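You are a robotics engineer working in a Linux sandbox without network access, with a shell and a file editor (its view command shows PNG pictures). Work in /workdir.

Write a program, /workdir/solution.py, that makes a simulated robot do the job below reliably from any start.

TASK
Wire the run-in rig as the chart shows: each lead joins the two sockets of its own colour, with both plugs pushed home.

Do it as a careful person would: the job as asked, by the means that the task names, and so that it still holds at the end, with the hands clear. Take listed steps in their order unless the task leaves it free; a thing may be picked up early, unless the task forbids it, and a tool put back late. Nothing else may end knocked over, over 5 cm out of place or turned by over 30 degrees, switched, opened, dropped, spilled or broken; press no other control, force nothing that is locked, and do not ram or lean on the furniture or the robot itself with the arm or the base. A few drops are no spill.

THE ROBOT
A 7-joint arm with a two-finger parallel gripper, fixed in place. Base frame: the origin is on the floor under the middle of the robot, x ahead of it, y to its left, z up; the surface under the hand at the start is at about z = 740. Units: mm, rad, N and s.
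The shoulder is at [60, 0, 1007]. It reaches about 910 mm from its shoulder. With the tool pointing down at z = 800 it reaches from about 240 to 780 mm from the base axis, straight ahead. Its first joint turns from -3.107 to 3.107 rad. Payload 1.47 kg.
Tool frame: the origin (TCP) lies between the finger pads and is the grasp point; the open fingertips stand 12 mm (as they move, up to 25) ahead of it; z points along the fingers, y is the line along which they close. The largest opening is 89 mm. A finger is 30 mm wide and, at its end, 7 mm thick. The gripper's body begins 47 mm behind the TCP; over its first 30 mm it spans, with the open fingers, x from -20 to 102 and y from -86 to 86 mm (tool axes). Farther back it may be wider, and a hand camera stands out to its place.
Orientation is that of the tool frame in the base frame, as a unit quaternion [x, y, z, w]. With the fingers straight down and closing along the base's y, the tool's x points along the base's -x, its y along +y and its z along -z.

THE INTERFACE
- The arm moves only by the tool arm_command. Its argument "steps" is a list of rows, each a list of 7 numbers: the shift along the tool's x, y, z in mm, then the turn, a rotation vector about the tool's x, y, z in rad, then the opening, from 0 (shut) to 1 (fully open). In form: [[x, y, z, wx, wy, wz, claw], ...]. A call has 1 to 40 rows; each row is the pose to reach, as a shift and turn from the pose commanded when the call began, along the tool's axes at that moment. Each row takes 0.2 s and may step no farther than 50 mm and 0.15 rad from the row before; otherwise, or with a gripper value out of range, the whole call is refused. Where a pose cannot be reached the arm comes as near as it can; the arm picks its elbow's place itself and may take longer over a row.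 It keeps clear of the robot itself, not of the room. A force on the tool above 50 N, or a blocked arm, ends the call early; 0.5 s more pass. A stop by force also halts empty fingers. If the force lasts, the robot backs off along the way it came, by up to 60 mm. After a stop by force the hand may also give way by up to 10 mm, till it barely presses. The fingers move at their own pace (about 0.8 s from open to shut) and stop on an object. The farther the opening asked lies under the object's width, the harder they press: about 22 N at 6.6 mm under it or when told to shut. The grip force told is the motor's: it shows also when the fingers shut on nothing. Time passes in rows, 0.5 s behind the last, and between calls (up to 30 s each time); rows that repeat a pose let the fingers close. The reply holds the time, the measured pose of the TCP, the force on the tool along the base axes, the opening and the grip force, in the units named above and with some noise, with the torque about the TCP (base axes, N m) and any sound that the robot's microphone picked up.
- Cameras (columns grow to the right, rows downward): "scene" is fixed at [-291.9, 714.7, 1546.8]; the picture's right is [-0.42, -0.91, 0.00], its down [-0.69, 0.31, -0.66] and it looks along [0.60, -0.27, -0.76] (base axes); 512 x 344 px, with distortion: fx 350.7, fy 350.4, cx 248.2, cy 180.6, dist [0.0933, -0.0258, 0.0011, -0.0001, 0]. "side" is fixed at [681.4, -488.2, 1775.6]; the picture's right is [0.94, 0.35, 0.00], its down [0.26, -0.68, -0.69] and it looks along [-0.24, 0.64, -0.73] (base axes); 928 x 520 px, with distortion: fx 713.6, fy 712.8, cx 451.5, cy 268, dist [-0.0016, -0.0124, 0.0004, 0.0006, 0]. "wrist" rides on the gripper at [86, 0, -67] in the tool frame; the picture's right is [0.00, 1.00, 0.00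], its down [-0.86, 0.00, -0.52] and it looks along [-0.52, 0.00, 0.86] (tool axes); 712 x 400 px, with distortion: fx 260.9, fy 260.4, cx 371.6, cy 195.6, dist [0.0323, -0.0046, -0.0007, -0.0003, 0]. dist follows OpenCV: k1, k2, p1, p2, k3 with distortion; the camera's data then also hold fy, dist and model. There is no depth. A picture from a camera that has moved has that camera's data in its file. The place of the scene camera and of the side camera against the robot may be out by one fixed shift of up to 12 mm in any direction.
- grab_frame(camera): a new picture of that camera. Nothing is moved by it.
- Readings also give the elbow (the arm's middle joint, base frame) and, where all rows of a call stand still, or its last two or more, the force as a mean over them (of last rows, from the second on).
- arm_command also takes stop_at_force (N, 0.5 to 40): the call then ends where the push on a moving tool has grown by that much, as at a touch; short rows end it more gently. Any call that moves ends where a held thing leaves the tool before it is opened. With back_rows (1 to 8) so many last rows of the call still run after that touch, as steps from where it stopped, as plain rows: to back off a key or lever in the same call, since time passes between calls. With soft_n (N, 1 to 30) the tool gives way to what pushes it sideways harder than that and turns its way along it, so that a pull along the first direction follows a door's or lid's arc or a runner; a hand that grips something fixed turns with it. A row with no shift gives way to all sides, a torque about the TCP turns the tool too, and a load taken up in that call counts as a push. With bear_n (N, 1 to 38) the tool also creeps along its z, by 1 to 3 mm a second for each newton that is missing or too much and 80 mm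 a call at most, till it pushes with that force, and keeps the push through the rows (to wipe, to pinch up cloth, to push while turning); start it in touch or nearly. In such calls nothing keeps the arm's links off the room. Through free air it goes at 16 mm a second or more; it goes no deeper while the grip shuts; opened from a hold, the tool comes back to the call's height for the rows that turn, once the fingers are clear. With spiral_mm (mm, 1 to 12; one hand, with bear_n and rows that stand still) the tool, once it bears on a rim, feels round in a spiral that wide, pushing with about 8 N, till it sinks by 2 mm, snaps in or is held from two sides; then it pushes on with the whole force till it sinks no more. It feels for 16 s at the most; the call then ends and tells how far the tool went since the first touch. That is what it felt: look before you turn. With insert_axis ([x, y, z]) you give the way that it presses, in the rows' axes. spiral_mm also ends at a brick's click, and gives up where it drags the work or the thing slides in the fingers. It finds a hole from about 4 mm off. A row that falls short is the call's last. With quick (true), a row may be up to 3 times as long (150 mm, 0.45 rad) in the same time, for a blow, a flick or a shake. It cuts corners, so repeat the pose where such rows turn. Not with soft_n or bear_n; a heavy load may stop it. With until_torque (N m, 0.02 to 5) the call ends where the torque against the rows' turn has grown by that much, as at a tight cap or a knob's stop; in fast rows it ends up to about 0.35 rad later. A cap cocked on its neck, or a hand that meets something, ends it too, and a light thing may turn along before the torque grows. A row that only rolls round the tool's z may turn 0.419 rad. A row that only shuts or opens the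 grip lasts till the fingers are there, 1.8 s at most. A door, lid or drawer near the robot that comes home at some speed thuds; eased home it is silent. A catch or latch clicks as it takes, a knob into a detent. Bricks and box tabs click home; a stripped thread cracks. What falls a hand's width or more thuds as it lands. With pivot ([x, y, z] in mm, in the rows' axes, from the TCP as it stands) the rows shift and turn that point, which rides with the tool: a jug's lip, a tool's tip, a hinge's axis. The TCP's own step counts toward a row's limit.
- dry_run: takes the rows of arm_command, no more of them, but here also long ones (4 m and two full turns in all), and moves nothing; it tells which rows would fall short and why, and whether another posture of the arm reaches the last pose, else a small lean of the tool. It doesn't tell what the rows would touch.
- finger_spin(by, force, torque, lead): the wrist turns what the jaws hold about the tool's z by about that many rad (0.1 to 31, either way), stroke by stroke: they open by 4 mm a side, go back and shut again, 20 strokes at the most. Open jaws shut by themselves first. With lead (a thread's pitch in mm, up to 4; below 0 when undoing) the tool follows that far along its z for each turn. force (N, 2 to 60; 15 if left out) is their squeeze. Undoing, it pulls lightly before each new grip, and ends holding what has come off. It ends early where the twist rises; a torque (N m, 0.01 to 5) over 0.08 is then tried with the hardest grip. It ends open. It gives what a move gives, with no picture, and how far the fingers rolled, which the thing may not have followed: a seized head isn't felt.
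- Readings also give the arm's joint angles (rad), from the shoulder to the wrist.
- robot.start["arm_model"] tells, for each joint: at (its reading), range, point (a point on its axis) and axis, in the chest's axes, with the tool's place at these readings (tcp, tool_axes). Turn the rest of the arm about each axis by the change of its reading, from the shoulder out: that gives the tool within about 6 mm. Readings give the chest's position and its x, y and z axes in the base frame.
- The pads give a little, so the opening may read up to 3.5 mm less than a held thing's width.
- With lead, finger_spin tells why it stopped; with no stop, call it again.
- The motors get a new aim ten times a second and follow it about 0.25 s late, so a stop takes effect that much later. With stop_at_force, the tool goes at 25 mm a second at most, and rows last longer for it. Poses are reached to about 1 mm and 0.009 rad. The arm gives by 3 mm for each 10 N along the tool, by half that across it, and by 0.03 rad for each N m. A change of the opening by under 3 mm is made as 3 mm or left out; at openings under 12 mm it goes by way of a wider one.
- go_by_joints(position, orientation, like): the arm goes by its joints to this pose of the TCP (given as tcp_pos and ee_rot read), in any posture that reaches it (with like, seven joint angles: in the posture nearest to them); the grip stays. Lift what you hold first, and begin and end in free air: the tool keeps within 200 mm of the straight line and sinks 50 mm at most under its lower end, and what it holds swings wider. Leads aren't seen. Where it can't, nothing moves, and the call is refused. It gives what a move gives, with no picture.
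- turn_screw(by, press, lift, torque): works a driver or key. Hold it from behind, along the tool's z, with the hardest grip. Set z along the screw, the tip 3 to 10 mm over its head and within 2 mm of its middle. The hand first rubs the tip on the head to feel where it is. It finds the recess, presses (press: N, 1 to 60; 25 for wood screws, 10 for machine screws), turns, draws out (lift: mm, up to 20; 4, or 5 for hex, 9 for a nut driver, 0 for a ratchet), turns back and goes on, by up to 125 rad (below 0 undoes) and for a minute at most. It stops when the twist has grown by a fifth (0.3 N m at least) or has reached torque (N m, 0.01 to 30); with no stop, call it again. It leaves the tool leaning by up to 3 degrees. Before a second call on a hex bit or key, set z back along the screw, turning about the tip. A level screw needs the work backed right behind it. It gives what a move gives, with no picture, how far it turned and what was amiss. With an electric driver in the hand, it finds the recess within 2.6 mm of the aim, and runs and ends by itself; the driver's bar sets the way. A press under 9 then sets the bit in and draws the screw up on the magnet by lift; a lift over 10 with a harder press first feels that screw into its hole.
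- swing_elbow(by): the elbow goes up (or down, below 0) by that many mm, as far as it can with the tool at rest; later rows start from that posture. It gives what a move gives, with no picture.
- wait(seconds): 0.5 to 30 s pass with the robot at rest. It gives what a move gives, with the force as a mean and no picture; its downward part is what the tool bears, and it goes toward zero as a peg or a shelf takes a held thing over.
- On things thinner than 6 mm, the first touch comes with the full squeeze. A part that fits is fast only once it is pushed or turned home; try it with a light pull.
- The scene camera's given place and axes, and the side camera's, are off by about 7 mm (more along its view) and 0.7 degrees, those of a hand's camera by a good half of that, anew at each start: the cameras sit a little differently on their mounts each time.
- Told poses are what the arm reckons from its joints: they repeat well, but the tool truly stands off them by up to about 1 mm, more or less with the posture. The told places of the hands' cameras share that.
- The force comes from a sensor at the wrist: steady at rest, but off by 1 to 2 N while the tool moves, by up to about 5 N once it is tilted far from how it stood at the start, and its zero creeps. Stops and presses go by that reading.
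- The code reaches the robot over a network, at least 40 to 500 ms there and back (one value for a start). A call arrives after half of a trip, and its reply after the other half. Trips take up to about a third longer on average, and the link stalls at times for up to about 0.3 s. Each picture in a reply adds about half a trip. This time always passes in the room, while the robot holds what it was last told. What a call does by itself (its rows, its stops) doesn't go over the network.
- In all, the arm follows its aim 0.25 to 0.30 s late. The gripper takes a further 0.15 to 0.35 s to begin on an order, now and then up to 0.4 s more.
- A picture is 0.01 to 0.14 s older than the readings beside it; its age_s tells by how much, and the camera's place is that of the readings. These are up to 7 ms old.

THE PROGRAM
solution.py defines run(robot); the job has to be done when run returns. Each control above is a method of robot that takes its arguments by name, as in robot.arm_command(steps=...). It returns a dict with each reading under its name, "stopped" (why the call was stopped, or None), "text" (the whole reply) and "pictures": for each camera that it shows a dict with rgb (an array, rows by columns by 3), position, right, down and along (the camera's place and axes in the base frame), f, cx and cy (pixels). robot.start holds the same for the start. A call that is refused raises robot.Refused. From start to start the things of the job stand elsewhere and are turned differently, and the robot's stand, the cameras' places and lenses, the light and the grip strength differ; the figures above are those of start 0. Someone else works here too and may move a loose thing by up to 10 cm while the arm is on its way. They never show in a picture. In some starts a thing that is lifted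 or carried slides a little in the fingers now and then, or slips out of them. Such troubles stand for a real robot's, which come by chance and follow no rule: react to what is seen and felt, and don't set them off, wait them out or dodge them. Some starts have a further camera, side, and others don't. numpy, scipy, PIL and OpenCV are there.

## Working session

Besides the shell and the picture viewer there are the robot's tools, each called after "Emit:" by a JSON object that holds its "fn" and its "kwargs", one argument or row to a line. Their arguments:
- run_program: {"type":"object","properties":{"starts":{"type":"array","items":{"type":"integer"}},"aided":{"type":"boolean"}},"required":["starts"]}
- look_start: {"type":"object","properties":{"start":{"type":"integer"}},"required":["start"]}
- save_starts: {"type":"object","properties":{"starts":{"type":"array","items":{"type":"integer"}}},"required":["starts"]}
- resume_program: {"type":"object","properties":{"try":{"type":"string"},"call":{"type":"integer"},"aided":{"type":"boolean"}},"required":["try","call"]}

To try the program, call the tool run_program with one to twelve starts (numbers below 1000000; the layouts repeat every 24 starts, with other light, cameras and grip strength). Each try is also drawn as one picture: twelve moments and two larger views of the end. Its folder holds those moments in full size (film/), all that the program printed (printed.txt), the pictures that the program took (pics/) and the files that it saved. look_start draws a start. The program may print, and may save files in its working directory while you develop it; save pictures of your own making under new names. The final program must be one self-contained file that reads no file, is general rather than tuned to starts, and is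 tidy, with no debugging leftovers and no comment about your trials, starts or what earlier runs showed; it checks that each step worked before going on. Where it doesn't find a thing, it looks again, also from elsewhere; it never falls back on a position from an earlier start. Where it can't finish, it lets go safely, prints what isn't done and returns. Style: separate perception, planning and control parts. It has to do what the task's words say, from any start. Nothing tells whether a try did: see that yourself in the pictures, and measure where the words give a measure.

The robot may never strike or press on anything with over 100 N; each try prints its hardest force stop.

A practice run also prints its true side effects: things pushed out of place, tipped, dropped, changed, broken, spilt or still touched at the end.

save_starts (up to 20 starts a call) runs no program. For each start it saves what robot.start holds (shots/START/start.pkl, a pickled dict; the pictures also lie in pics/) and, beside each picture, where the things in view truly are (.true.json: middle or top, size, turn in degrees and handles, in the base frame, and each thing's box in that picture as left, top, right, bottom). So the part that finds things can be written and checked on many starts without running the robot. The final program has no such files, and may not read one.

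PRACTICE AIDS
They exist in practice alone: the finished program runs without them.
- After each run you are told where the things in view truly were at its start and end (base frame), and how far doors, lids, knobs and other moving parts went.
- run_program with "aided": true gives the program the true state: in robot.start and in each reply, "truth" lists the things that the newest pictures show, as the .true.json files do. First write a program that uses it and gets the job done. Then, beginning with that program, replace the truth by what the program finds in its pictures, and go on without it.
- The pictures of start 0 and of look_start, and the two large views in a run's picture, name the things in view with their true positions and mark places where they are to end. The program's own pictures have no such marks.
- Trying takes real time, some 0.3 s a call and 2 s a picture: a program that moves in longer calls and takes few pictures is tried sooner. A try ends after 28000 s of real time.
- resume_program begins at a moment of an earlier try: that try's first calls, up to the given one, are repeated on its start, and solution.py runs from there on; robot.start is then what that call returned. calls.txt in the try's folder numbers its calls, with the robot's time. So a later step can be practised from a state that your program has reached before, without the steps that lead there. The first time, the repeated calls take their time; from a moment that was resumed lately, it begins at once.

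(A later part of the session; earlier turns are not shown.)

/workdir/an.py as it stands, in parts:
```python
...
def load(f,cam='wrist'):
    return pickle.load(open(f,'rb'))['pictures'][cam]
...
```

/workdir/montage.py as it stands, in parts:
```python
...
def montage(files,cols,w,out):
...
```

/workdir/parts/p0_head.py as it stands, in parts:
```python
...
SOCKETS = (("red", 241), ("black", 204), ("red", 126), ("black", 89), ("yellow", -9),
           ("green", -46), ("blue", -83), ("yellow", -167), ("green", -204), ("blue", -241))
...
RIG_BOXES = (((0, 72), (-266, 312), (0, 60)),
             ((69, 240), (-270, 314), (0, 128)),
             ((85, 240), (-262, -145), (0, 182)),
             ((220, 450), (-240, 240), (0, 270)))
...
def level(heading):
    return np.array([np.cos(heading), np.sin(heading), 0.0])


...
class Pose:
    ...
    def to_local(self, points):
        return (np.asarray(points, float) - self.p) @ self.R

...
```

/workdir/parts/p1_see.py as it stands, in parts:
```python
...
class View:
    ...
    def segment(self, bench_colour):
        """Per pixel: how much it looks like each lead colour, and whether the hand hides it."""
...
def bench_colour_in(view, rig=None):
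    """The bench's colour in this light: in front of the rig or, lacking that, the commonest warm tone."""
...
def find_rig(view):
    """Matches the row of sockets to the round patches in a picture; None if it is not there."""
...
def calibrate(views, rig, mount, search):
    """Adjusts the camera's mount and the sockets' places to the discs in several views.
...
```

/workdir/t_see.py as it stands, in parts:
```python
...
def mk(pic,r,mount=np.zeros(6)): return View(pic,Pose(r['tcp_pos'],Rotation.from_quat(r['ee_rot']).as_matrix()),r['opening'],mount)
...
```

View /workdir/start0/pics/000_wrist.png

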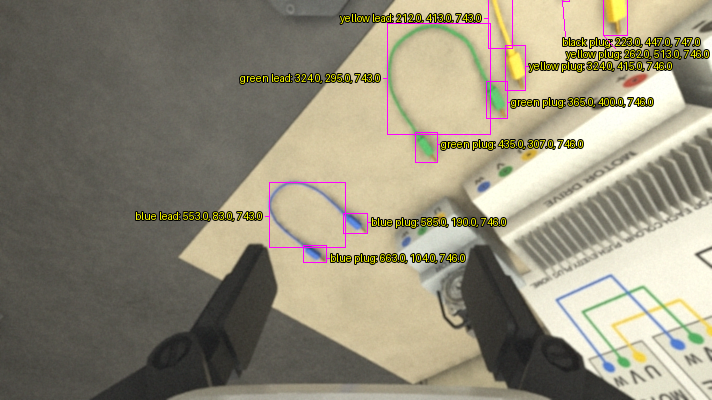

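View /workdir/start0/pics/000_side.png

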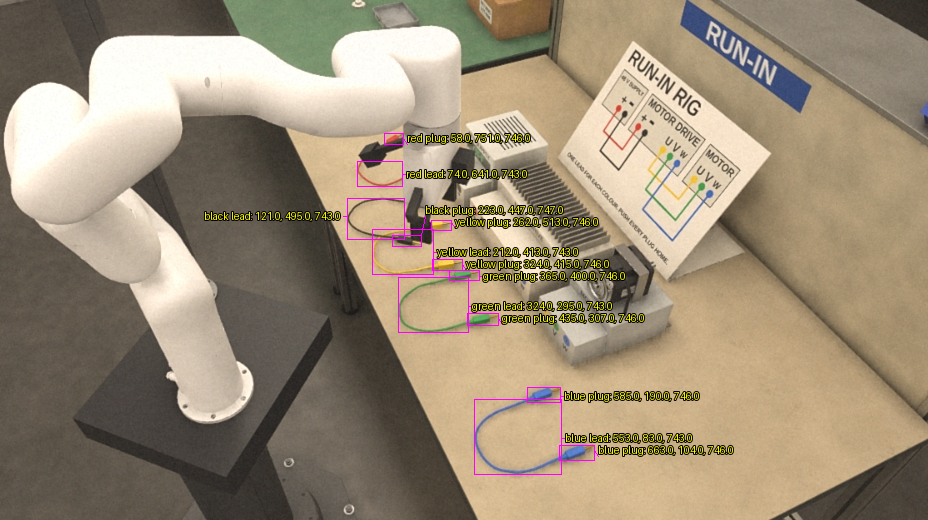

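```bash
cd /workdir && cat base.py && cat t_see.py && cat t_see2.py && cat an.py montage.py && cat solution.py
```

```text
import numpy as np, cv2, pickle
from scipy.spatial.transform import Rotation as Rot
def tool_rot(heading, lean=0.0):
    f=np.array([np.cos(heading),np.sin(heading),0]); z=np.array([0,0,-1.]); x=-f; y=np.cross(z,x)
    return np.c_[x,y,z]@Rot.from_rotvec([0,-lean,0]).as_matrix()
class Arm:
    def __init__(s,robot):
        s.r=robot; s.take(robot.start); s.claw=min(1,s.last['opening']/89); s.log=[]
    def take(s,r):
        s.last=r; s.p=np.array(r['tcp_pos']); s.R=Rot.from_quat(r['ee_rot']).as_matrix(); return r
    def go(s,p,R=None,claw=None,step=40,hold=0,**kw):
        R=s.R if R is None else R
        if claw is not None: s.claw=claw
        d=s.R.T@(np.asarray(p,float)-s.p); w=Rot.from_matrix(s.R.T@R).as_rotvec()
        n=int(max(1,np.ceil(np.linalg.norm(d)/step),np.ceil(np.linalg.norm(w)/0.13)))
        rows=[[*map(float,d*k/n),*map(float,w*k/n),s.claw] for k in range(1,n+1)]
        rows+=[rows[-1]]*hold
        return s.take(s.r.arm_command(steps=rows,**kw))
    def snap(s,name,cam='wrist'):
        r=s.r.grab_frame(camera=cam)
        pickle.dump(r,open(name+'.pkl','wb'))
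        return r
import pickle,sys,time,json,glob
exec(open('parts/p0_head.py').read()+open('parts/p1_see.py').read())
np.set_printoptions(precision=2,suppress=True,linewidth=170)
def mk(pic,r,mount=np.zeros(6)): return View(pic,Pose(r['tcp_pos'],Rotation.from_quat(r['ee_rot']).as_matrix()),r['opening'],mount)
if __name__=='__main__':
  for s in range(12):
    d=pickle.load(open(f'shots/{s}/start.pkl','rb')); v=mk(d['pictures']['wrist'],d); bc=bench_colour_in(v); v.segment(bc)
    rig=find_rig(v)
    print(s,bc,len(round_spots(v)),None if rig is None else (rig.frame.p,round(np.degrees(rig.heading),1),bench_colour_in(v,rig)))
  for s in (0,4,7):
    D=[pickle.load(open(f'runs/004_start{s}/v{i:02d}.pkl','rb')) for i in range(14)]
    V=[mk(d['pic'],d['move']) for d in D]; bc=bench_colour_in(V[0])
    for v in V: v.segment(bc)
    rig0=find_rig(V[0])
    for use in (range(14),[0,4,6,9],[0,1,6,8],[0,6,8,9],[0,4,6,8,9]):
        t=time.time(); rig,mount=rig0,np.zeros(6)
        for n in range(1,len(use)+1 if len(use)<14 else 3):
            rig,mount,c,e=calibrate([V[i] for i in (use[:n] if len(use)<14 else use)],rig,mount,12)
        print(s,use,mount[:3],np.degrees(mount[3:]),rig.frame.p,round(np.degrees(rig.heading),2),c,round(e,2),round(time.time()-t,1))
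        if len(use)==14: R,M=rig,mount
    pickle.dump((R.holes,M),open(f'tmp/cal{s}.pkl','wb'))
    for i,(v,d) in enumerate(zip(V,D)):
        v.set_mount(M); t=time.time()
        P=find_plugs(v,R,COLOURS,beyond_bench_work(v,R,[])); out=[]
        T=[t for t in D[0]['truth']+D[1]['truth']+D[2]['truth']+d['truth'] if 'plug' in t['name']]
        for p in P:
            c=[t for t in T if t['name'].startswith(p.colour)]
            b=min(c,key=lambda t:np.linalg.norm(t['centre']-p.pose.p)) if c else dict(centre=[0,0,0],yaw=0)
            out.append('%s %.1f %.0f %.2f'%(p.colour[:3],np.linalg.norm((b['centre']-p.pose.p)[:2]),np.degrees(wrap(p.pose.heading-np.radians(b['yaw']+90))),p.score))
        vis=len({tuple(t['centre']) for t in T if v.shows(np.array(t['centre']),10)})
        print('  ',i,len(P),'of',vis,'%.1fs'%(time.time()-t),' | '.join(out))
from t_see import *
from montage import montage
bad=[];E=[]
for s in (0,4,7):
    D=[pickle.load(open(f'runs/004_start{s}/v{i:02d}.pkl','rb')) for i in range(14)]
    H,M=pickle.load(open(f'tmp/cal{s}.pkl','rb')); R=Rig(H)
    V=[mk(d['pic'],d['move'],M) for d in D]; bc=bench_colour_in(V[0],R)
    for i,(v,d) in enumerate(zip(V,D)):
        v.segment(bc); ig=beyond_bench_work(v,R,[])
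        P=find_plugs(v,R,COLOURS,ig)
        T=list({tuple(t['centre']):t for t in D[0]['truth']+D[1]['truth']+D[2]['truth']+d['truth'] if 'plug' in t['name']}.values())
        hit=set()
        def show(X,p=None):
            im=v.rgb.copy(); im[ig]=im[ig]*.7+np.array([70,0,70]); u,w=v.project(X).astype(int); u=np.clip(u,50,660); w=np.clip(w,50,349)
            c=cv2.resize(im[w-50:w+50,u-50:u+50,::-1].clip(0,255).astype(np.uint8),None,fx=3,fy=3,interpolation=cv2.INTER_CUBIC)
            if p is not None:
                for part in PLUG_PARTS: cv2.polylines(c,[cv2.convexHull(((v.project(p.pose.to_base(part))-[u-50,w-50]+.5)*3).astype(np.int32))],True,(255,255,255))
            cv2.putText(c,f'{s} {i} '+('miss' if p is None else '%s %.2f'%(p.colour,p.score)),(3,14),0,.5,(0,0,255)); bad.append(c)
        for p in P:
            c=[t for t in T if t['name'].startswith(p.colour)]
            b=min(c,key=lambda t:np.linalg.norm(t['centre']-p.pose.p)); e=p.pose.R.T@(p.pose.p-b['centre']); a=np.degrees(wrap(p.pose.heading-np.radians(b['yaw']+90)))
            if np.linalg.norm(e)>5 or abs(a)>10: show(p.pose.p,p)
            else: hit.add(tuple(b['centre'])); E.append([s,*e,a,p.score])
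        for t in T:
            X=np.array(t['centre'])
            if v.shows(X,15) and tuple(t['centre']) not in hit and v.sample(X,ig)<.5: show(X)
E=np.array(E)
for s in (0,4,7): print(s,len(E[E[:,0]==s]),E[E[:,0]==s].mean(0),E[E[:,0]==s].std(0))
print(len(bad)); 
if bad: montage(bad[:24],6,300,'tmp/m.png')
import pickle,cv2,numpy as np
from scipy.spatial.transform import Rotation as Rot
np.set_printoptions(precision=2,suppress=True,linewidth=170)
def load(f,cam='wrist'):
    return pickle.load(open(f,'rb'))['pictures'][cam]
def K(p): return np.array([[p['f'],0,p['cx']],[0,p['fy'],p['cy']],[0,0,1.]])
def RC(p): return np.array([p['right'],p['down'],p['along']]).T
def ray(p,uv):
    n=cv2.undistortPoints(np.array([[uv]],float),K(p),np.array(p['dist'],float))[0,0]
    d=RC(p)@np.r_[n,1]; return np.array(p['position']),d/np.linalg.norm(d)
def onz(p,uv,z):
    o,d=ray(p,uv); return o+d*(z-o[2])/d[2]
def proj(p,X):
    X=(np.atleast_2d(X)-p['position'])@RC(p)
    return cv2.projectPoints(X,np.zeros(3),np.zeros(3),K(p),np.array(p['dist'],float))[0][:,0]
def tri(rays):
    A=np.zeros((3,3));b=np.zeros(3)
    for o,d in rays:
        M=np.eye(3)-np.outer(d,d);A+=M;b+=M@o
    X=np.linalg.solve(A,b)
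    return X,[float(np.linalg.norm(np.cross(X-o,d))) for o,d in rays]
def crop(rgb,x0,y0,x1,y1,s=6,grid=10):
    im=cv2.resize(rgb[y0:y1,x0:x1,::-1],None,fx=s,fy=s,interpolation=cv2.INTER_CUBIC)
    if grid:
      for x in range((x0//grid+1)*grid,x1,grid):
        cv2.line(im,(int((x-x0+.5)*s),0),(int((x-x0+.5)*s),8),(0,0,255));cv2.putText(im,str(x),(int((x-x0)*s)-10,20),0,.35,(0,0,255))
      for y in range((y0//grid+1)*grid,y1,grid):
        cv2.line(im,(0,int((y-y0+.5)*s)),(8,int((y-y0+.5)*s)),(0,0,255));cv2.putText(im,str(y),(10,int((y-y0+.5)*s)+4),0,.35,(0,0,255))
    return im
import sys,cv2,numpy as np
def montage(files,cols,w,out):
    ims=[]
    for f in files:
        im=cv2.imread(f) if isinstance(f,str) else f
        if im is None: im=np.zeros((100,160,3),np.uint8)
        s=w/im.shape[1]; im=cv2.resize(im,None,fx=s,fy=s,interpolation=cv2.INTER_AREA if s<1 else cv2.INTER_CUBIC)
        ims.append(im)
    h=max(i.shape[0] for i in ims)
    rows=(len(ims)+cols-1)//cols
    M=np.zeros((rows*h,cols*w,3),np.uint8)
    for k,i in enumerate(ims):
        r,c=divmod(k,cols); M[r*h:r*h+i.shape[0],c*w:c*w+i.shape[1]]=i[:,:w]
    cv2.imwrite(out,M)
if __name__=='__main__':
    montage(sys.argv[4:],int(sys.argv[2]),int(sys.argv[3]),sys.argv[1])
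import numpy as np, cv2, pickle
from scipy.spatial.transform import Rotation as Rot
def tool_rot(heading, lean=0.0):
    f=np.array([np.cos(heading),np.sin(heading),0]); z=np.array([0,0,-1.]); x=-f; y=np.cross(z,x)
    return np.c_[x,y,z]@Rot.from_rotvec([0,-lean,0]).as_matrix()
class Arm:
    def __init__(s,robot):
        s.r=robot; s.take(robot.start); s.claw=min(1,s.last['opening']/89); s.log=[]
    def take(s,r):
        s.last=r; s.p=np.array(r['tcp_pos']); s.R=Rot.from_quat(r['ee_rot']).as_matrix(); return r
    def go(s,p,R=None,claw=None,step=40,hold=0,**kw):
        R=s.R if R is None else R
        if claw is not None: s.claw=claw
        d=s.R.T@(np.asarray(p,float)-s.p); w=Rot.from_matrix(s.R.T@R).as_rotvec()
        n=int(max(1,np.ceil(np.linalg.norm(d)/step),np.ceil(np.linalg.norm(w)/0.13)))
        rows=[[*map(float,d*k/n),*map(float,w*k/n),s.claw] for k in range(1,n+1)]
        rows+=[rows[-1]]*hold
        return s.take(s.r.arm_command(steps=rows,**kw))
    def snap(s,name,cam='wrist'):
        r=s.r.grab_frame(camera=cam)
        pickle.dump(r,open(name+'.pkl','wb'))
        return r
import time
def run(robot):
    t0=time.time()
    a=Arm(robot); up=np.array([0,0,1.])
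    h=np.radians(37); R=tool_rot(h); f=-R[:,0]
    c=np.array([435,307,0.])-8*f
    cp,cR=a.p.copy(),a.R.copy()
    def go(p,R,claw,step=40,hold=0,**kw):
        nonlocal cp,cR
        d=cR.T@(p-cp); w=Rot.from_matrix(cR.T@R).as_rotvec()
        n=int(max(1,np.ceil(np.linalg.norm(d)/step),np.ceil(np.linalg.norm(w)/0.13)))
        rows=[[*map(float,d*k/n),*map(float,w*k/n),claw] for k in range(1,n+1)]
        r=a.take(robot.arm_command(steps=rows+[rows[-1]]*hold,**kw))
        e=R.T@(a.p-p); er=np.degrees(Rot.from_matrix(R.T@a.R).as_rotvec())
        print('  t',r['t'],'err',e.round(1),er.round(2),'F',(R.T@r['contact_force']).round(1),r['stopped'])
        cp,cR=(a.p.copy(),R) if r['stopped'] else (p.copy(),R)
        return r
    go(c+800*up,R,.3); go(c+775*up,R,.3); go(c+767*up,R,.3,hold=1); go(c+767*up,R,0,hold=4); z0=a.p[2]
    go(c+810*up,R,0)
    h=np.radians(45.05); R=tool_rot(h); f=-R[:,0]; l=np.cross(up,f)
    S=np.array([482.82,393.67,786.6])+37*l
    P=S+up*(z0-746.8)-f*38-l*.7
    go(P-f*15,R,0); go(P-f*15,R,0); go(P-f*15,R,0,hold=3)
    for dl,dz in [(1.2,0),(-2,0),(0,2),(0,-2),(3,0),(0,3),(-4,0)]:
        print('offset',dl,dz)
        Q=P+l*dl+up*dz
        go(Q-f*5,R,0); 
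        go(Q+f*7,R,0,step=1,stop_at_force=5)
        print('   ->',((a.p-P)@f).round(1),((a.p-P)@l).round(1),(a.p-P)[2].round(1))
        go(Q-f*8,R,0)
    Q=P+l*3+up*1.5
    go(Q-f*2,R,0)
    r=a.take(robot.arm_command(steps=[[0,0,0,0,0,0,0]]*10,bear_n=20,spiral_mm=5,insert_axis=[-1,0,0])); print(r['text'])
    print('   ->',((a.p-P)@f).round(1),((a.p-P)@l).round(1),(a.p-P)[2].round(1))
    print(a.snap('s0')['truth'])
    for k in range(7):
        r=a.take(robot.arm_command(steps=[[-1.5,0,0,0,0,0,0]]*2)); print('push',((a.p-P)@f).round(1),(R.T@r['contact_force']).round(1))
        if np.linalg.norm(r['contact_force'])>36: break
    print([t for t in a.snap('s1')['truth'] if t['name']=='green plug'])
    for k in range(20):
        r=a.take(robot.arm_command(steps=[[1.5,0,0,0,0,0,0]]*2)); print('pull',((a.p-P)@f).round(1),(R.T@r['contact_force']).round(1))
    print([t for t in a.snap('s2')['truth'] if t['name']=='green plug'])
    print(time.time()-t0)
```

```bash
cd /workdir && python3 -c "
import pickle,json,glob
s=pickle.load(open('shots/0/start.pkl','rb'))
print(s.keys())
print(json.dumps(s['arm_model'])[:3000])
print({k:v for k,v in s.items() if k not in('pictures','arm_model','truth','text')})
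print(s['pictures']['wrist'].keys())
"; ls shots/0 shots/0/pics; cat shots/0/pics/*side*.true.json | head -c 2500; ls runs runs/005_start0
```

```text
dict_keys(['stopped', 'text', 't', 'tcp_pos', 'ee_rot', 'contact_force', 'moment', 'opening', 'grasp_force', 'joint angles', 'elbow', 'chest position', 'chest axes', 'pictures', 'arm_model'])
{"at": [0.9732, -0.3255, -0.30753, 2.07048, -0.09913, 1.383, -2.44241], "range": [[-3.05433, 3.05433], [-2.02458, 2.05949], [-3.05433, 3.05433], [-0.05236, 3.15905], [-3.05433, 3.05433], [-1.65806, 3.10669], [-3.05433, 3.05433]], "point": [[60.0, 0.0, 0.0], [60.0, 0.0, 0.0], [7.3, -77.5, 277.6], [47.1, -47.2, 293.6], [320.5, 172.8, 305.5], [320.5, 172.8, 305.5], [378.7, 221.8, 208.6]], "axis": [[0.0, 0.0, 1.0], [-0.8267, 0.5626, 0.0], [-0.18, -0.2644, 0.9475], [-0.6266, 0.7733, 0.0968], [0.7518, 0.6325, -0.1864], [-0.6439, 0.7651, -0.0004], [0.0004, -0.0001, -1.0]], "slides": [false, false, false, false, false, false, false], "tcp": [378.7, 221.7, 58.8], "tool_axes": [[-1.0, -0.0004, -0.0004], [-0.0004, 1.0, -0.0001], [0.0004, -0.0001, -1.0]]}
{'stopped': None, 't': 0.0, 'tcp_pos': [378.6, 222.0, 1065.8], 'ee_rot': [0.0, 1.0, 0.0, 0.0], 'contact_force': [0.0, 0.0, 0.0], 'moment': [0.0, 0.0, 0.0], 'opening': 88.8, 'grasp_force': 0.0, 'joint angles': [0.974, -0.326, -0.307, 2.07, -0.099, 1.382, -2.442], 'elbow': [46.8, -47.1, 1300.8], 'chest position': [-0.0, -0.1, 1007.0], 'chest axes': [[1.0, 0.0004, 0.0], [-0.0004, 1.0, 0.0], [0.0, 0.0, 1.0]]}
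dict_keys(['position', 'right', 'down', 'along', 'f', 'cx', 'cy', 'fy', 'dist', 'model', 'age_s', 'rgb'])
shots/0:
pics
start.pkl

shots/0/pics:
000_scene.json
000_scene.png
000_scene.true.json
000_side.json
000_side.png
000_side.true.json
000_wrist.json
000_wrist.png
000_wrist.true.json
{"time_s": 0.0, "things": [{"name": "red lead", "centre": [74.0, 641.0, 743.0], "corners": [[154.0, 680.0, 746.0], [47.0, 725.0, 746.0], [24.0, 626.0, 742.0], [98.0, 593.0, 742.0]], "top_z": 746.0, "box": [357, 161, 402, 186]}, {"name": "red plug", "centre": [58.0, 751.0, 746.0], "size": [13.0, 13.0, 60.0], "yaw": -23.0, "tilt": 90, "foot_top_z": [740.0, 753.0], "box": [384, 133, 403, 144]}, {"name": "red plug", "centre": [165.0, 706.0, 746.0], "size": [13.0, 13.0, 60.0], "yaw": -23.0, "tilt": 90, "foot_top_z": [740.0, 753.0]}, {"name": "black lead", "centre": [121.0, 495.0, 743.0], "corners": [[183.0, 559.0, 746.0], [86.0, 530.0, 742.0], [89.0, 455.0, 742.0], [195.0, 444.0, 748.0]], "top_z": 748.0, "box": [347, 198, 404, 239]}, {"name": "black plug", "centre": [211.0, 562.0, 746.0], "size": [13.0, 13.0, 60.0], "yaw": -84.0, "tilt": 90, "foot_top_z": [740.0, 753.0]}, {"name": "black plug", "centre": [223.0, 447.0, 747.0], "size": [13.0, 13.0, 60.0], "yaw": -85.0, "tilt": 88, "foot_top_z": [739.0, 754.0], "box": [392, 235, 421, 246]}, {"name": "yellow lead", "centre": [212.0, 413.0, 743.0], "corners": [[238.0, 498.0, 746.0], [164.0, 439.0, 742.0], [215.0, 360.0, 742.0], [300.0, 400.0, 746.0]], "top_z": 746.0, "box": [372, 229, 433, 274]}, {"name": "yellow plug", "centre": [262.0, 513.0, 746.0], "size": [13.0, 13.0, 60.0], "yaw": -58.0, "tilt": 90, "foot_top_z": [740.0, 753.0], "box": [431, 220, 451, 230]}, {"name": "yellow plug", "centre": [324.0, 415.0, 746.0], "size": [13.0, 13.0, 60.0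], "yaw": -58.0, "tilt": 90, "foot_top_z": [740.0, 753.0], "box": [432, 259, 462, 270]}, {"name": "green lead", "centre": [324.0, 295.0, 743.0], "corners": [[342.0, 383.0, 746.0], [275.0, 307.0, 742.0], [312.0, 245.0, 742.0], [413.0, 290.0, 746.0]], "top_z": 746.0, "box": [398, 277, 468, 332]}, {"name": "green plug", "centre": [365.0, 400.0, 746.0], "size": [13.0, 13.0, 60.0], "yaw": -53.0, "tilt": 90, "foot_top_z": [740.0, 753.0], "box": [449, 270, 479, 280]}, {"name": "green plug", "centre": [435.0, 307.0, 746.0], "size": [13.0, 13.0, 60.0], "yaw": -53.0, "tilt": 90, "foot_top_z": [740.0, 753.0], "box": [467, 313, 498, 325]}, {"name": "blue lead", "centre": [553.0, 83.0, 743.0], "corners": [[564.0, 171.0, 746.0], [501.0, 90.0, 742.0], [551.0, 33.0, 742.0], [642.0, 85.0, 746.0]], "top_z": 746.0, "box": [474, 399, 561, 474]}, {"name": "blue plug", "centre": [585.0, 190.0, 746.0], "size": [13.0, 13.0, 60.0], "yaw": -48.0, "tilt": 90, "foot_top_z": [740.0, 753.0], "box": [527,runs:
002_start0
003_start0
004_start0
004_start4
004_start7
005_start0
006_start0

runs/005_start0:
calls.txt
film
film.png
g0.pkl
g1.pkl
g2.pkl
g3.pkl
g4.pkl
g5.pkl
g6.pkl
g7.pkl
g8.pkl
pics
printed.txt
solution.py
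```

```bash
cd /workdir && cat > t_lay.py <<'EOF'
from t_see import *
from montage import montage
ims=[]
BGR=dict(red=(0,0,220),black=(0,0,0),yellow=(0,190,230),green=(0,160,0),blue=(220,80,0))
L={}
for s in range(12):
    d=pickle.load(open(f'shots/{s}/start.pkl','rb')); v=mk(d['pictures']['wrist'],d); v.segment(bench_colour_in(v)); rig=find_rig(v)
    rig,m,c,e=calibrate([v],rig,np.zeros(6),14)
    T={}
    for f in glob.glob(f'shots/{s}/pics/*.true.json'):
        for t in json.load(open(f))['things']: T[(t['name'],tuple(t['centre']))]=t
    im=np.full((420,1250,3),235,np.uint8)
    def px(X): 
        l=rig.frame.to_local(X); return (int(650-l[1]),int(110-l[0]))
    for b in RIG_BOXES[:2]: cv2.rectangle(im,(650-b[1][0],110-b[0][0]),(650-b[1][1],110-b[0][1]),(150,150,150),1)
    for (c,o) in SOCKETS: cv2.circle(im,(650-o,110),8,BGR[c],-1)
    P=[]
    for t in T.values():
        c=t['name'].split()[0]
        if 'plug' in t['name']:
            h=np.radians(t['yaw']+90); X=np.array(t['centre']); P.append((c,X,h))
            cv2.line(im,px(X-18*level(h)),px(X+12*level(h)),BGR[c],11); cv2.line(im,px(X-30*level(h)),px(X+30*level(h)),BGR[c],3)
        elif 'lead' in t['name']:
            cv2.polylines(im,[np.array([px(np.array(q)) for q in t['corners']])],False,BGR[c],2)
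    for r in (722,):
        cv2.circle(im,px(np.array([60,0,740.])),r,(255,0,255))
    cv2.circle(im,px(np.array([60,0,740.])),300,(255,0,255))
    cv2.putText(im,f'{s} {len(P)} h={np.degrees(rig.heading):.0f} sh={rig.frame.to_local([60,0,740])[:2].round()}',(10,40),0,1.1,(0,0,0),2)
    ims.append(im); L[s]=(rig.holes,P)
pickle.dump(L,open('tmp/lay.pkl','wb'))
montage(ims,2,800,'tmp/m.png')
EOF
python3 t_lay.py
```

```text
(no output)
```

View /workdir/tmp/m.png

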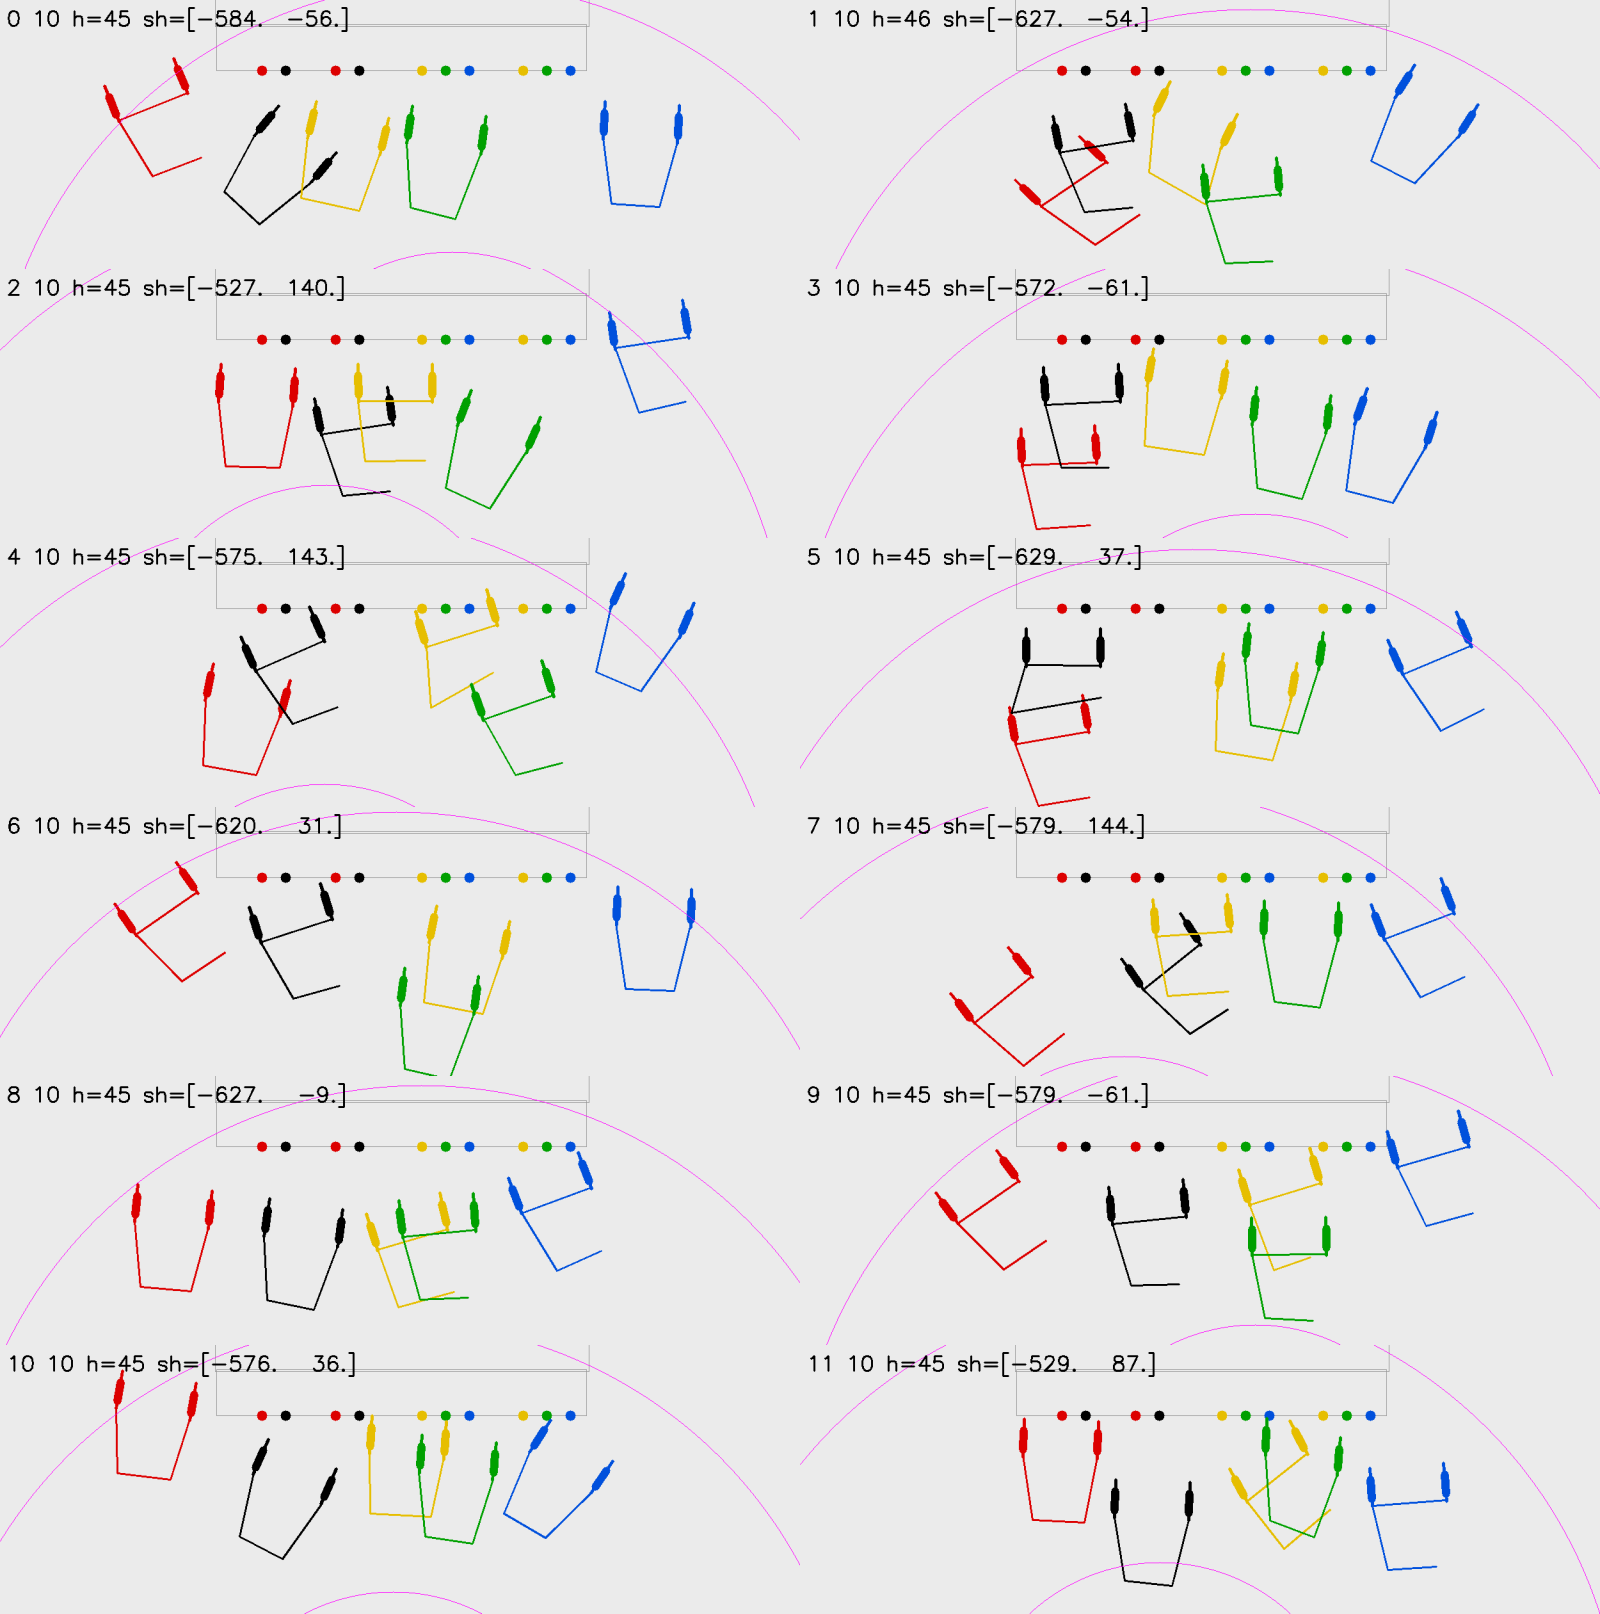

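```bash
cd /workdir && cat runs/006_start0/printed.txt | cut -c1-330 | head -90; cat runs/005_start0/calls.txt | cut -c1-200 | head -50
```

```text
  t 2.2 err [-0.4  0.1 -0.1] [-0.14  0.07  0.17] F [ 0.1 -0.1 -0.2] None
  t 3.0 err [-0.9 -0.5 -0.4] [-0.25  0.04  0.17] F [ 0.2 -0.2  0.1] None
  t 4.0 err [-0.2 -0.2 -0.4] [-0.25  0.04  0.17] F [0.2 0.1 0.2] None
  t 6.0 err [-0.2 -0.2 -0.3] [-0.25  0.04  0.17] F [0.2 0.1 0.1] None
  t 6.9 err [ 0.4 -0.4 -0.2] [-0.25  0.04  0.17] F [0.4 0.1 0.6] None
  t 8.1 err [-0.2 -0.2  0. ] [ 0.06  0.15 -0.13] F [ 0.2 -0.4  0.3] None
  t 8.9 err [-0.1 -0.2 -0.4] [ 0.    0.   -0.13] F [0.3 0.  0.4] None
  t 10.3 err [-0.1 -0.2 -0.4] [ 0.    0.   -0.13] F [ 0.2 -0.1  0.3] None
offset 1.2 0
  t 11.1 err [ 0.2 -0.7  0.3] [ 0.    0.   -0.13] F [0.4 0.1 0.2] None
  t 14.2 err [ 1.5 -1.1  0.4] [0.11 0.04 0.02] F [ 4.  -1.4 -1.3] None
   -> 5.5 0.1 -0.4
  t 15.2 err [ 0.1 -0.1 -0.2] [ 0.04 -0.11 -0.13] F [ 0.2 -0.1  0.2] None
offset -2 0
  t 15.9 err [-0.2 -0.3  0.2] [ 0.    0.   -0.13] F [ 0.1 -0.1  0. ] None
  t 18.4 err [5.7 1.1 0.6] [-0.09  0.21 -0.49] F [ 1.8  1.5 -0.1] stopped in row 9: the force on the tool changed by as much as was asked; the commanded pose now lies on the row's line, as far along as the tool got
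   -> 1.3 -0.9 -0.6
  t 19.2 err [-0.6 -1.3 -1. ] [ 0.    0.   -0.13] F [ 0.3 -0.1  0.3] None
offset 0 2
  t 20.0 err [ 0.4 -1.1 -0.5] [-0.04  0.11 -0.13] F [ 0.2 -0.2  0.2] None
  t 22.2 err [ 6.8 -1.5  0.1] [-0.04  0.11 -0.13] F [ 0.8 -0.1  0. ] stopped in row 9: the force on the tool changed by as much as was asked; the commanded pose now lies on the row's line, as far along as the tool got
   -> 0.2 -1.5 1.9
  t 23.0 err [-0.1 -0.2 -0.3] [ 0.    0.   -0.13] F [ 0.1 -0.1  0.1] None
offset 0 -2
  t 23.8 err [-0.  -0.3 -0.5] [-0.04  0.11 -0.13] F [0.4 0.1 0.4] None
  t 26.3 err [ 5.9 -0.  -1. ] [-0.04  0.11 -0.13] F [0.1 0.  0.3] stopped in row 10: the force on the tool changed by as much as was asked; the commanded pose now lies on the row's line, as far along as the tool got
   -> 1.1 -0.0 -1.0
  t 27.1 err [-0.8  0.5  0.3] [-0.04  0.11 -0.13] F [ 0.2 -0.2  0.2] None
offset 3 0
  t 27.8 err [-0.3  0.7  0.3] [-0.04  0.11 -0.13] F [0.4 0.1 0.3] None
  t 30.2 err [7.1 0.6 0.8] [-0.04  0.11 -0.13] F [ 0.8 -0.1  0. ] stopped in row 8: the force on the tool changed by as much as was asked; the commanded pose now lies on the row's line, as far along as the tool got
   -> -0.1 3.6 -0.8
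  t 31.0 err [-0.8 -0.2 -0.9] [-0.04  0.11 -0.13] F [0.2 0.1 0.5] None
offset 0 3
  t 31.8 err [ 0.2 -0.4 -0.8] [-0.04  0.11 -0.13] F [0.1 0.1 0.3] None
  t 34.0 err [ 6.9 -0.5  0. ] [-0.04  0.11 -0.13] F [1.1 0.1 0.3] stopped in row 8: the force on the tool changed by as much as was asked; the commanded pose now lies on the row's line, as far along as the tool got
   -> 0.1 -0.5 3.0
  t 34.8 err [-0.4 -0.6 -0.4] [-0.04  0.11 -0.13] F [ 0.4 -0.1  0.4] None
offset -4 0
  t 35.5 err [ 0.1 -0.7 -0.5] [-0.04  0.11 -0.13] F [0.1 0.1 0.4] None
  t 37.7 err [ 6.9  0.4 -0.5] [ 0.02  0.26 -0.13] F [0.8 0.  0.5] stopped in row 8: the force on the tool changed by as much as was asked; the commanded pose now lies on the row's line, as far along as the tool got
   -> 0.1 -3.6 0.5
  t 38.5 err [-0.2 -0.5 -1. ] [-0.06 -0.15 -0.13] F [ 0.1 -0.1  0.4] None
  t 39.3 err [-0.4 -0.4  0.2] [-0.11 -0.04 -0.13] F [-0.   0.1  0.2] None
t: 45.4
tcp_pos: [440.5, 401.8, 807.9]
ee_rot: [-0.387, 0.922, -0.004, -0.024]
contact_force: [-1.6, -0.7, -1.4]
mean force: [-6.07, -5.4, 0.58]
moment: [0.11, -0.09, 0.02]
opening: 12.8
grasp_force: 22.4
joint angles: [0.59, 0.518, 0.246, 1.826, -0.143, 0.864, -3.033]
elbow: [210.0, 116.0, 1236.0]
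joints allow a turn about the tool's z of: [6.283, -0.524]
the tool went since the first touch: [12.0, 7.4, 0.0]
chest position: [-0.0, -0.1, 1007.0]
chest axes: [[1.0, 0.0, 0.0], [0.0, 1.0, 0.0], [0.0, 0.0, 1.0]]
stopped in row 10: it sank and bears again, or is held from two sides; the commanded pose is now the measured one
   -> 13.9 -0.6 0.8
[{'name': 'red lead', 'centre': [74.0, 641.0, 743.0], 'corners': [[154.0, 680.0, 746.0], [47.0, 725.0, 746.0], [24.0, 626.0, 742.0], [98.0, 593.0, 742.0]], 'top_z': 746.0}, {'name': 'red plug', 'centre': [58.0, 751.0, 746.0], 'size': [13.0, 13.0, 60.0], 'yaw': -23.0, 'tilt': 90, 'foot_top_z': [740.0, 753.0]}, {'name': 'red plug'
push 14.0 [ 7.3  0.4 -1.8]
push 14.0 [ 9.6  0.  -2.9]
push 14.1 [12.1 -0.5 -4.2]
push 14.2 [16.4 -0.4 -6.4]
push 14.8 [18.   0.1 -7.1]
push 19.4 [ 9.8  0.1 -2.6]
push 19.5 [13.9 -0.1 -5.2]
[{'name': 'green plug', 'centre': [363.0, 401.0, 746.0], 'size': [13.0, 13.0, 60.0], 'yaw': -59.0, 'tilt': 90, 'foot_top_z': [740.0, 753.0]}, {'name': 'green plug', 'centre': [449.0, 411.0, 787.0], 'size': [13.0, 13.0, 60.0], 'yaw': -45.0, 'tilt': 89, 'foot_top_z': [779.0, 794.0]}]
pull 19.4 [11.  -0.6 -3.8]
pull 19.4 [ 6.8  0.3 -1.8]
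pull 19.3 [ 2.9 -0.2  1.3]
pull 19.3 [-2.3  0.6  3.9]
pull 19.2 [-5.5  0.1  5.2]
pull 18.1 [-6.8  0.6  5.3]
pull 16.8 [-6.7  0.6  5.6]
pull 13.0 [-1.1  0.5  2.9]
pull 11.6 [-2.   0.4  3.4]
pull 9.3 [-0.9  0.1  2.5]
pull 8.7 [-2.   0.6  3.2]
pull 5.9 [2.4 0.1 1.9]
pull 5.4 [ 0.9 -0.1  3.1]
pull 4.6 [-1.4  0.4  3.6]
pull 2.0 [ 0.2 -0.2  0.3]
pull 1.1 [ 0.4 -0.4  0.2]
pull -0.6 [ 0.2 -0.2  0.3]
pull -2.3 [ 0.1 -0.4  0.1]
pull -3.8 [ 0.4 -0.1  0.4]
pull -5.4 [ 0.1 -0.1  0.4]
[{'name': 'green plug', 'centre': [364.0, 401.0, 746.0], 'size': [13.0, 13.0, 60.0], 'yaw': -57.0, 'tilt': 90, 'foot_top_z': [740.0, 753.0]}, {'name': 'green plug', 'centre': [432.0, 393.0, 788.0], 'size': [13.0, 13.0, 60.0], 'yaw': -44.0, 'tilt': 89, 'foot_top_z': [781.0, 795.0]}]
1 2.6 s arm_command
2 3.9 s arm_command
3 6.6 s arm_command
4 8.0 s arm_command
5 10.4 s arm_command
6 11.7 s arm_command
7 14.1 s arm_command
8 15.4 s arm_command
9 16.6 s arm_command
10 17.4 s arm_command
11 18.3 s arm_command
12 18.4 s grab_frame
13 20.2 s arm_command
14 20.3 s grab_frame
15 21.3 s arm_command
16 21.4 s grab_frame
17 22.4 s arm_command
18 23.4 s arm_command
19 23.4 s grab_frame
20 24.4 s arm_command
21 25.4 s arm_command
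22 25.5 s grab_frame
23 26.9 s arm_command
24 28.3 s arm_command
25 29.6 s arm_command
26 31.0 s arm_command
27 32.4 s arm_command
28 33.8 s arm_command
29 35.2 s arm_command
30 36.6 s arm_command
31 37.9 s arm_command
32 39.3 s arm_command
33 40.7 s arm_command
34 42.1 s arm_command
35 43.5 s arm_command
36 44.8 s arm_command
37 44.9 s grab_frame
38 47.6 s arm_command
39 47.7 s grab_frame
40 48.7 s arm_command
41 48.8 s grab_frame
42 48.9 s grab_frame
```

```bash
cd /workdir && python3 - <<'EOF'
import pickle,cv2
from montage import montage
ims=[pickle.load(open(f'runs/005_start0/g{i}.pkl','rb'))['pictures'] for i in range(8)]
ims=[list(p.values())[0]['rgb'][:,:,::-1].copy() for p in ims]
montage(ims,2,800,'tmp/m.png')
EOF
sed -n 20,80p runs/005_start0/solution.py
```

```text
        r=s.r.grab_frame(camera=cam)
        pickle.dump(r,open(name+'.pkl','wb'))
        return r
def brief(a,tag):
    r=a.last; f=-a.R[:,0]
    print(tag,'t',r['t'],r['tcp_pos'],'head %.1f'%np.degrees(np.arctan2(f[1],f[0])),'tilt %.1f'%np.degrees(np.arccos(-a.R[2,2])),'F',r['contact_force'],r.get('mean force'),'M',r['moment'],'op',r['opening'],r['grasp_force'],r['stopped'], r.get('sound'))
def truth(robot,a,name):
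    g=a.snap(name)
    for t in g['truth']:
        if t['name']=='green plug': print('   ',t)
def run(robot):
    a=Arm(robot); up=np.array([0,0,1.])
    h=np.radians(30); R=tool_rot(h)
    a.go([480,220,800],R,claw=0.5)
    for c in (0.5,0.3,0.15):
        a.go([480,220,772],R,claw=c,hold=3)
        a.go([480,220,750],R,step=1,stop_at_force=3); brief(a,'touch %.2f'%c)
    h=np.radians(37); R=tool_rot(h); f=-R[:,0]
    c=np.array([435,307,0.])-8*f
    a.go([480,220,800],R,claw=0.3)
    a.go(c+800*up,R); a.go(c+775*up,R); a.go(c+766.5*up,R,hold=1); brief(a,'at'); truth(robot,a,'g0')
    a.go(a.p,R,claw=0,hold=5); brief(a,'shut'); z0=a.p[2]; truth(robot,a,'g1')
    a.go(c+810*up,R); brief(a,'lift'); truth(robot,a,'g2')
    h=np.radians(45.05); R=tool_rot(h); f=-R[:,0]; l=np.cross(up,f)
    S=np.array([482.82,393.67,786.6])+37*l
    P=S+up*(z0-746.5)-f*38
    a.go(P-f*20,R); a.go(P-f*15,R,hold=1); brief(a,'pre'); truth(robot,a,'g3')
    a.go(P-f*5,R,hold=1); a.go(P-f*4,R,hold=1); brief(a,'pre'); truth(robot,a,'g4')
    for k in range(14):
        r=a.take(robot.arm_command(steps=[[-1,0,0,0,0,0,0],[-2,0,0,0,0,0,0],[-2,0,0,0,0,0,0],[-2,0,0,0,0,0,0]])); brief(a,'in %.1f %.1f %.1f'%((a.p-P)@f,(a.p-P)@l,(a.p-P)[2]))
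        if 'sound' in r['text'] or 'click' in r['text']: print(r['text'])
        if np.linalg.norm(r['contact_force'])>25: break
    truth(robot,a,'g5')
    a.take(robot.arm_command(steps=[[0,0,0,0,0,0,0.27]]*4)); a.claw=.27; brief(a,'open'); truth(robot,a,'g6')
    a.go(a.p+up*60); truth(robot,a,'g7'); a.snap('g8','side')
```

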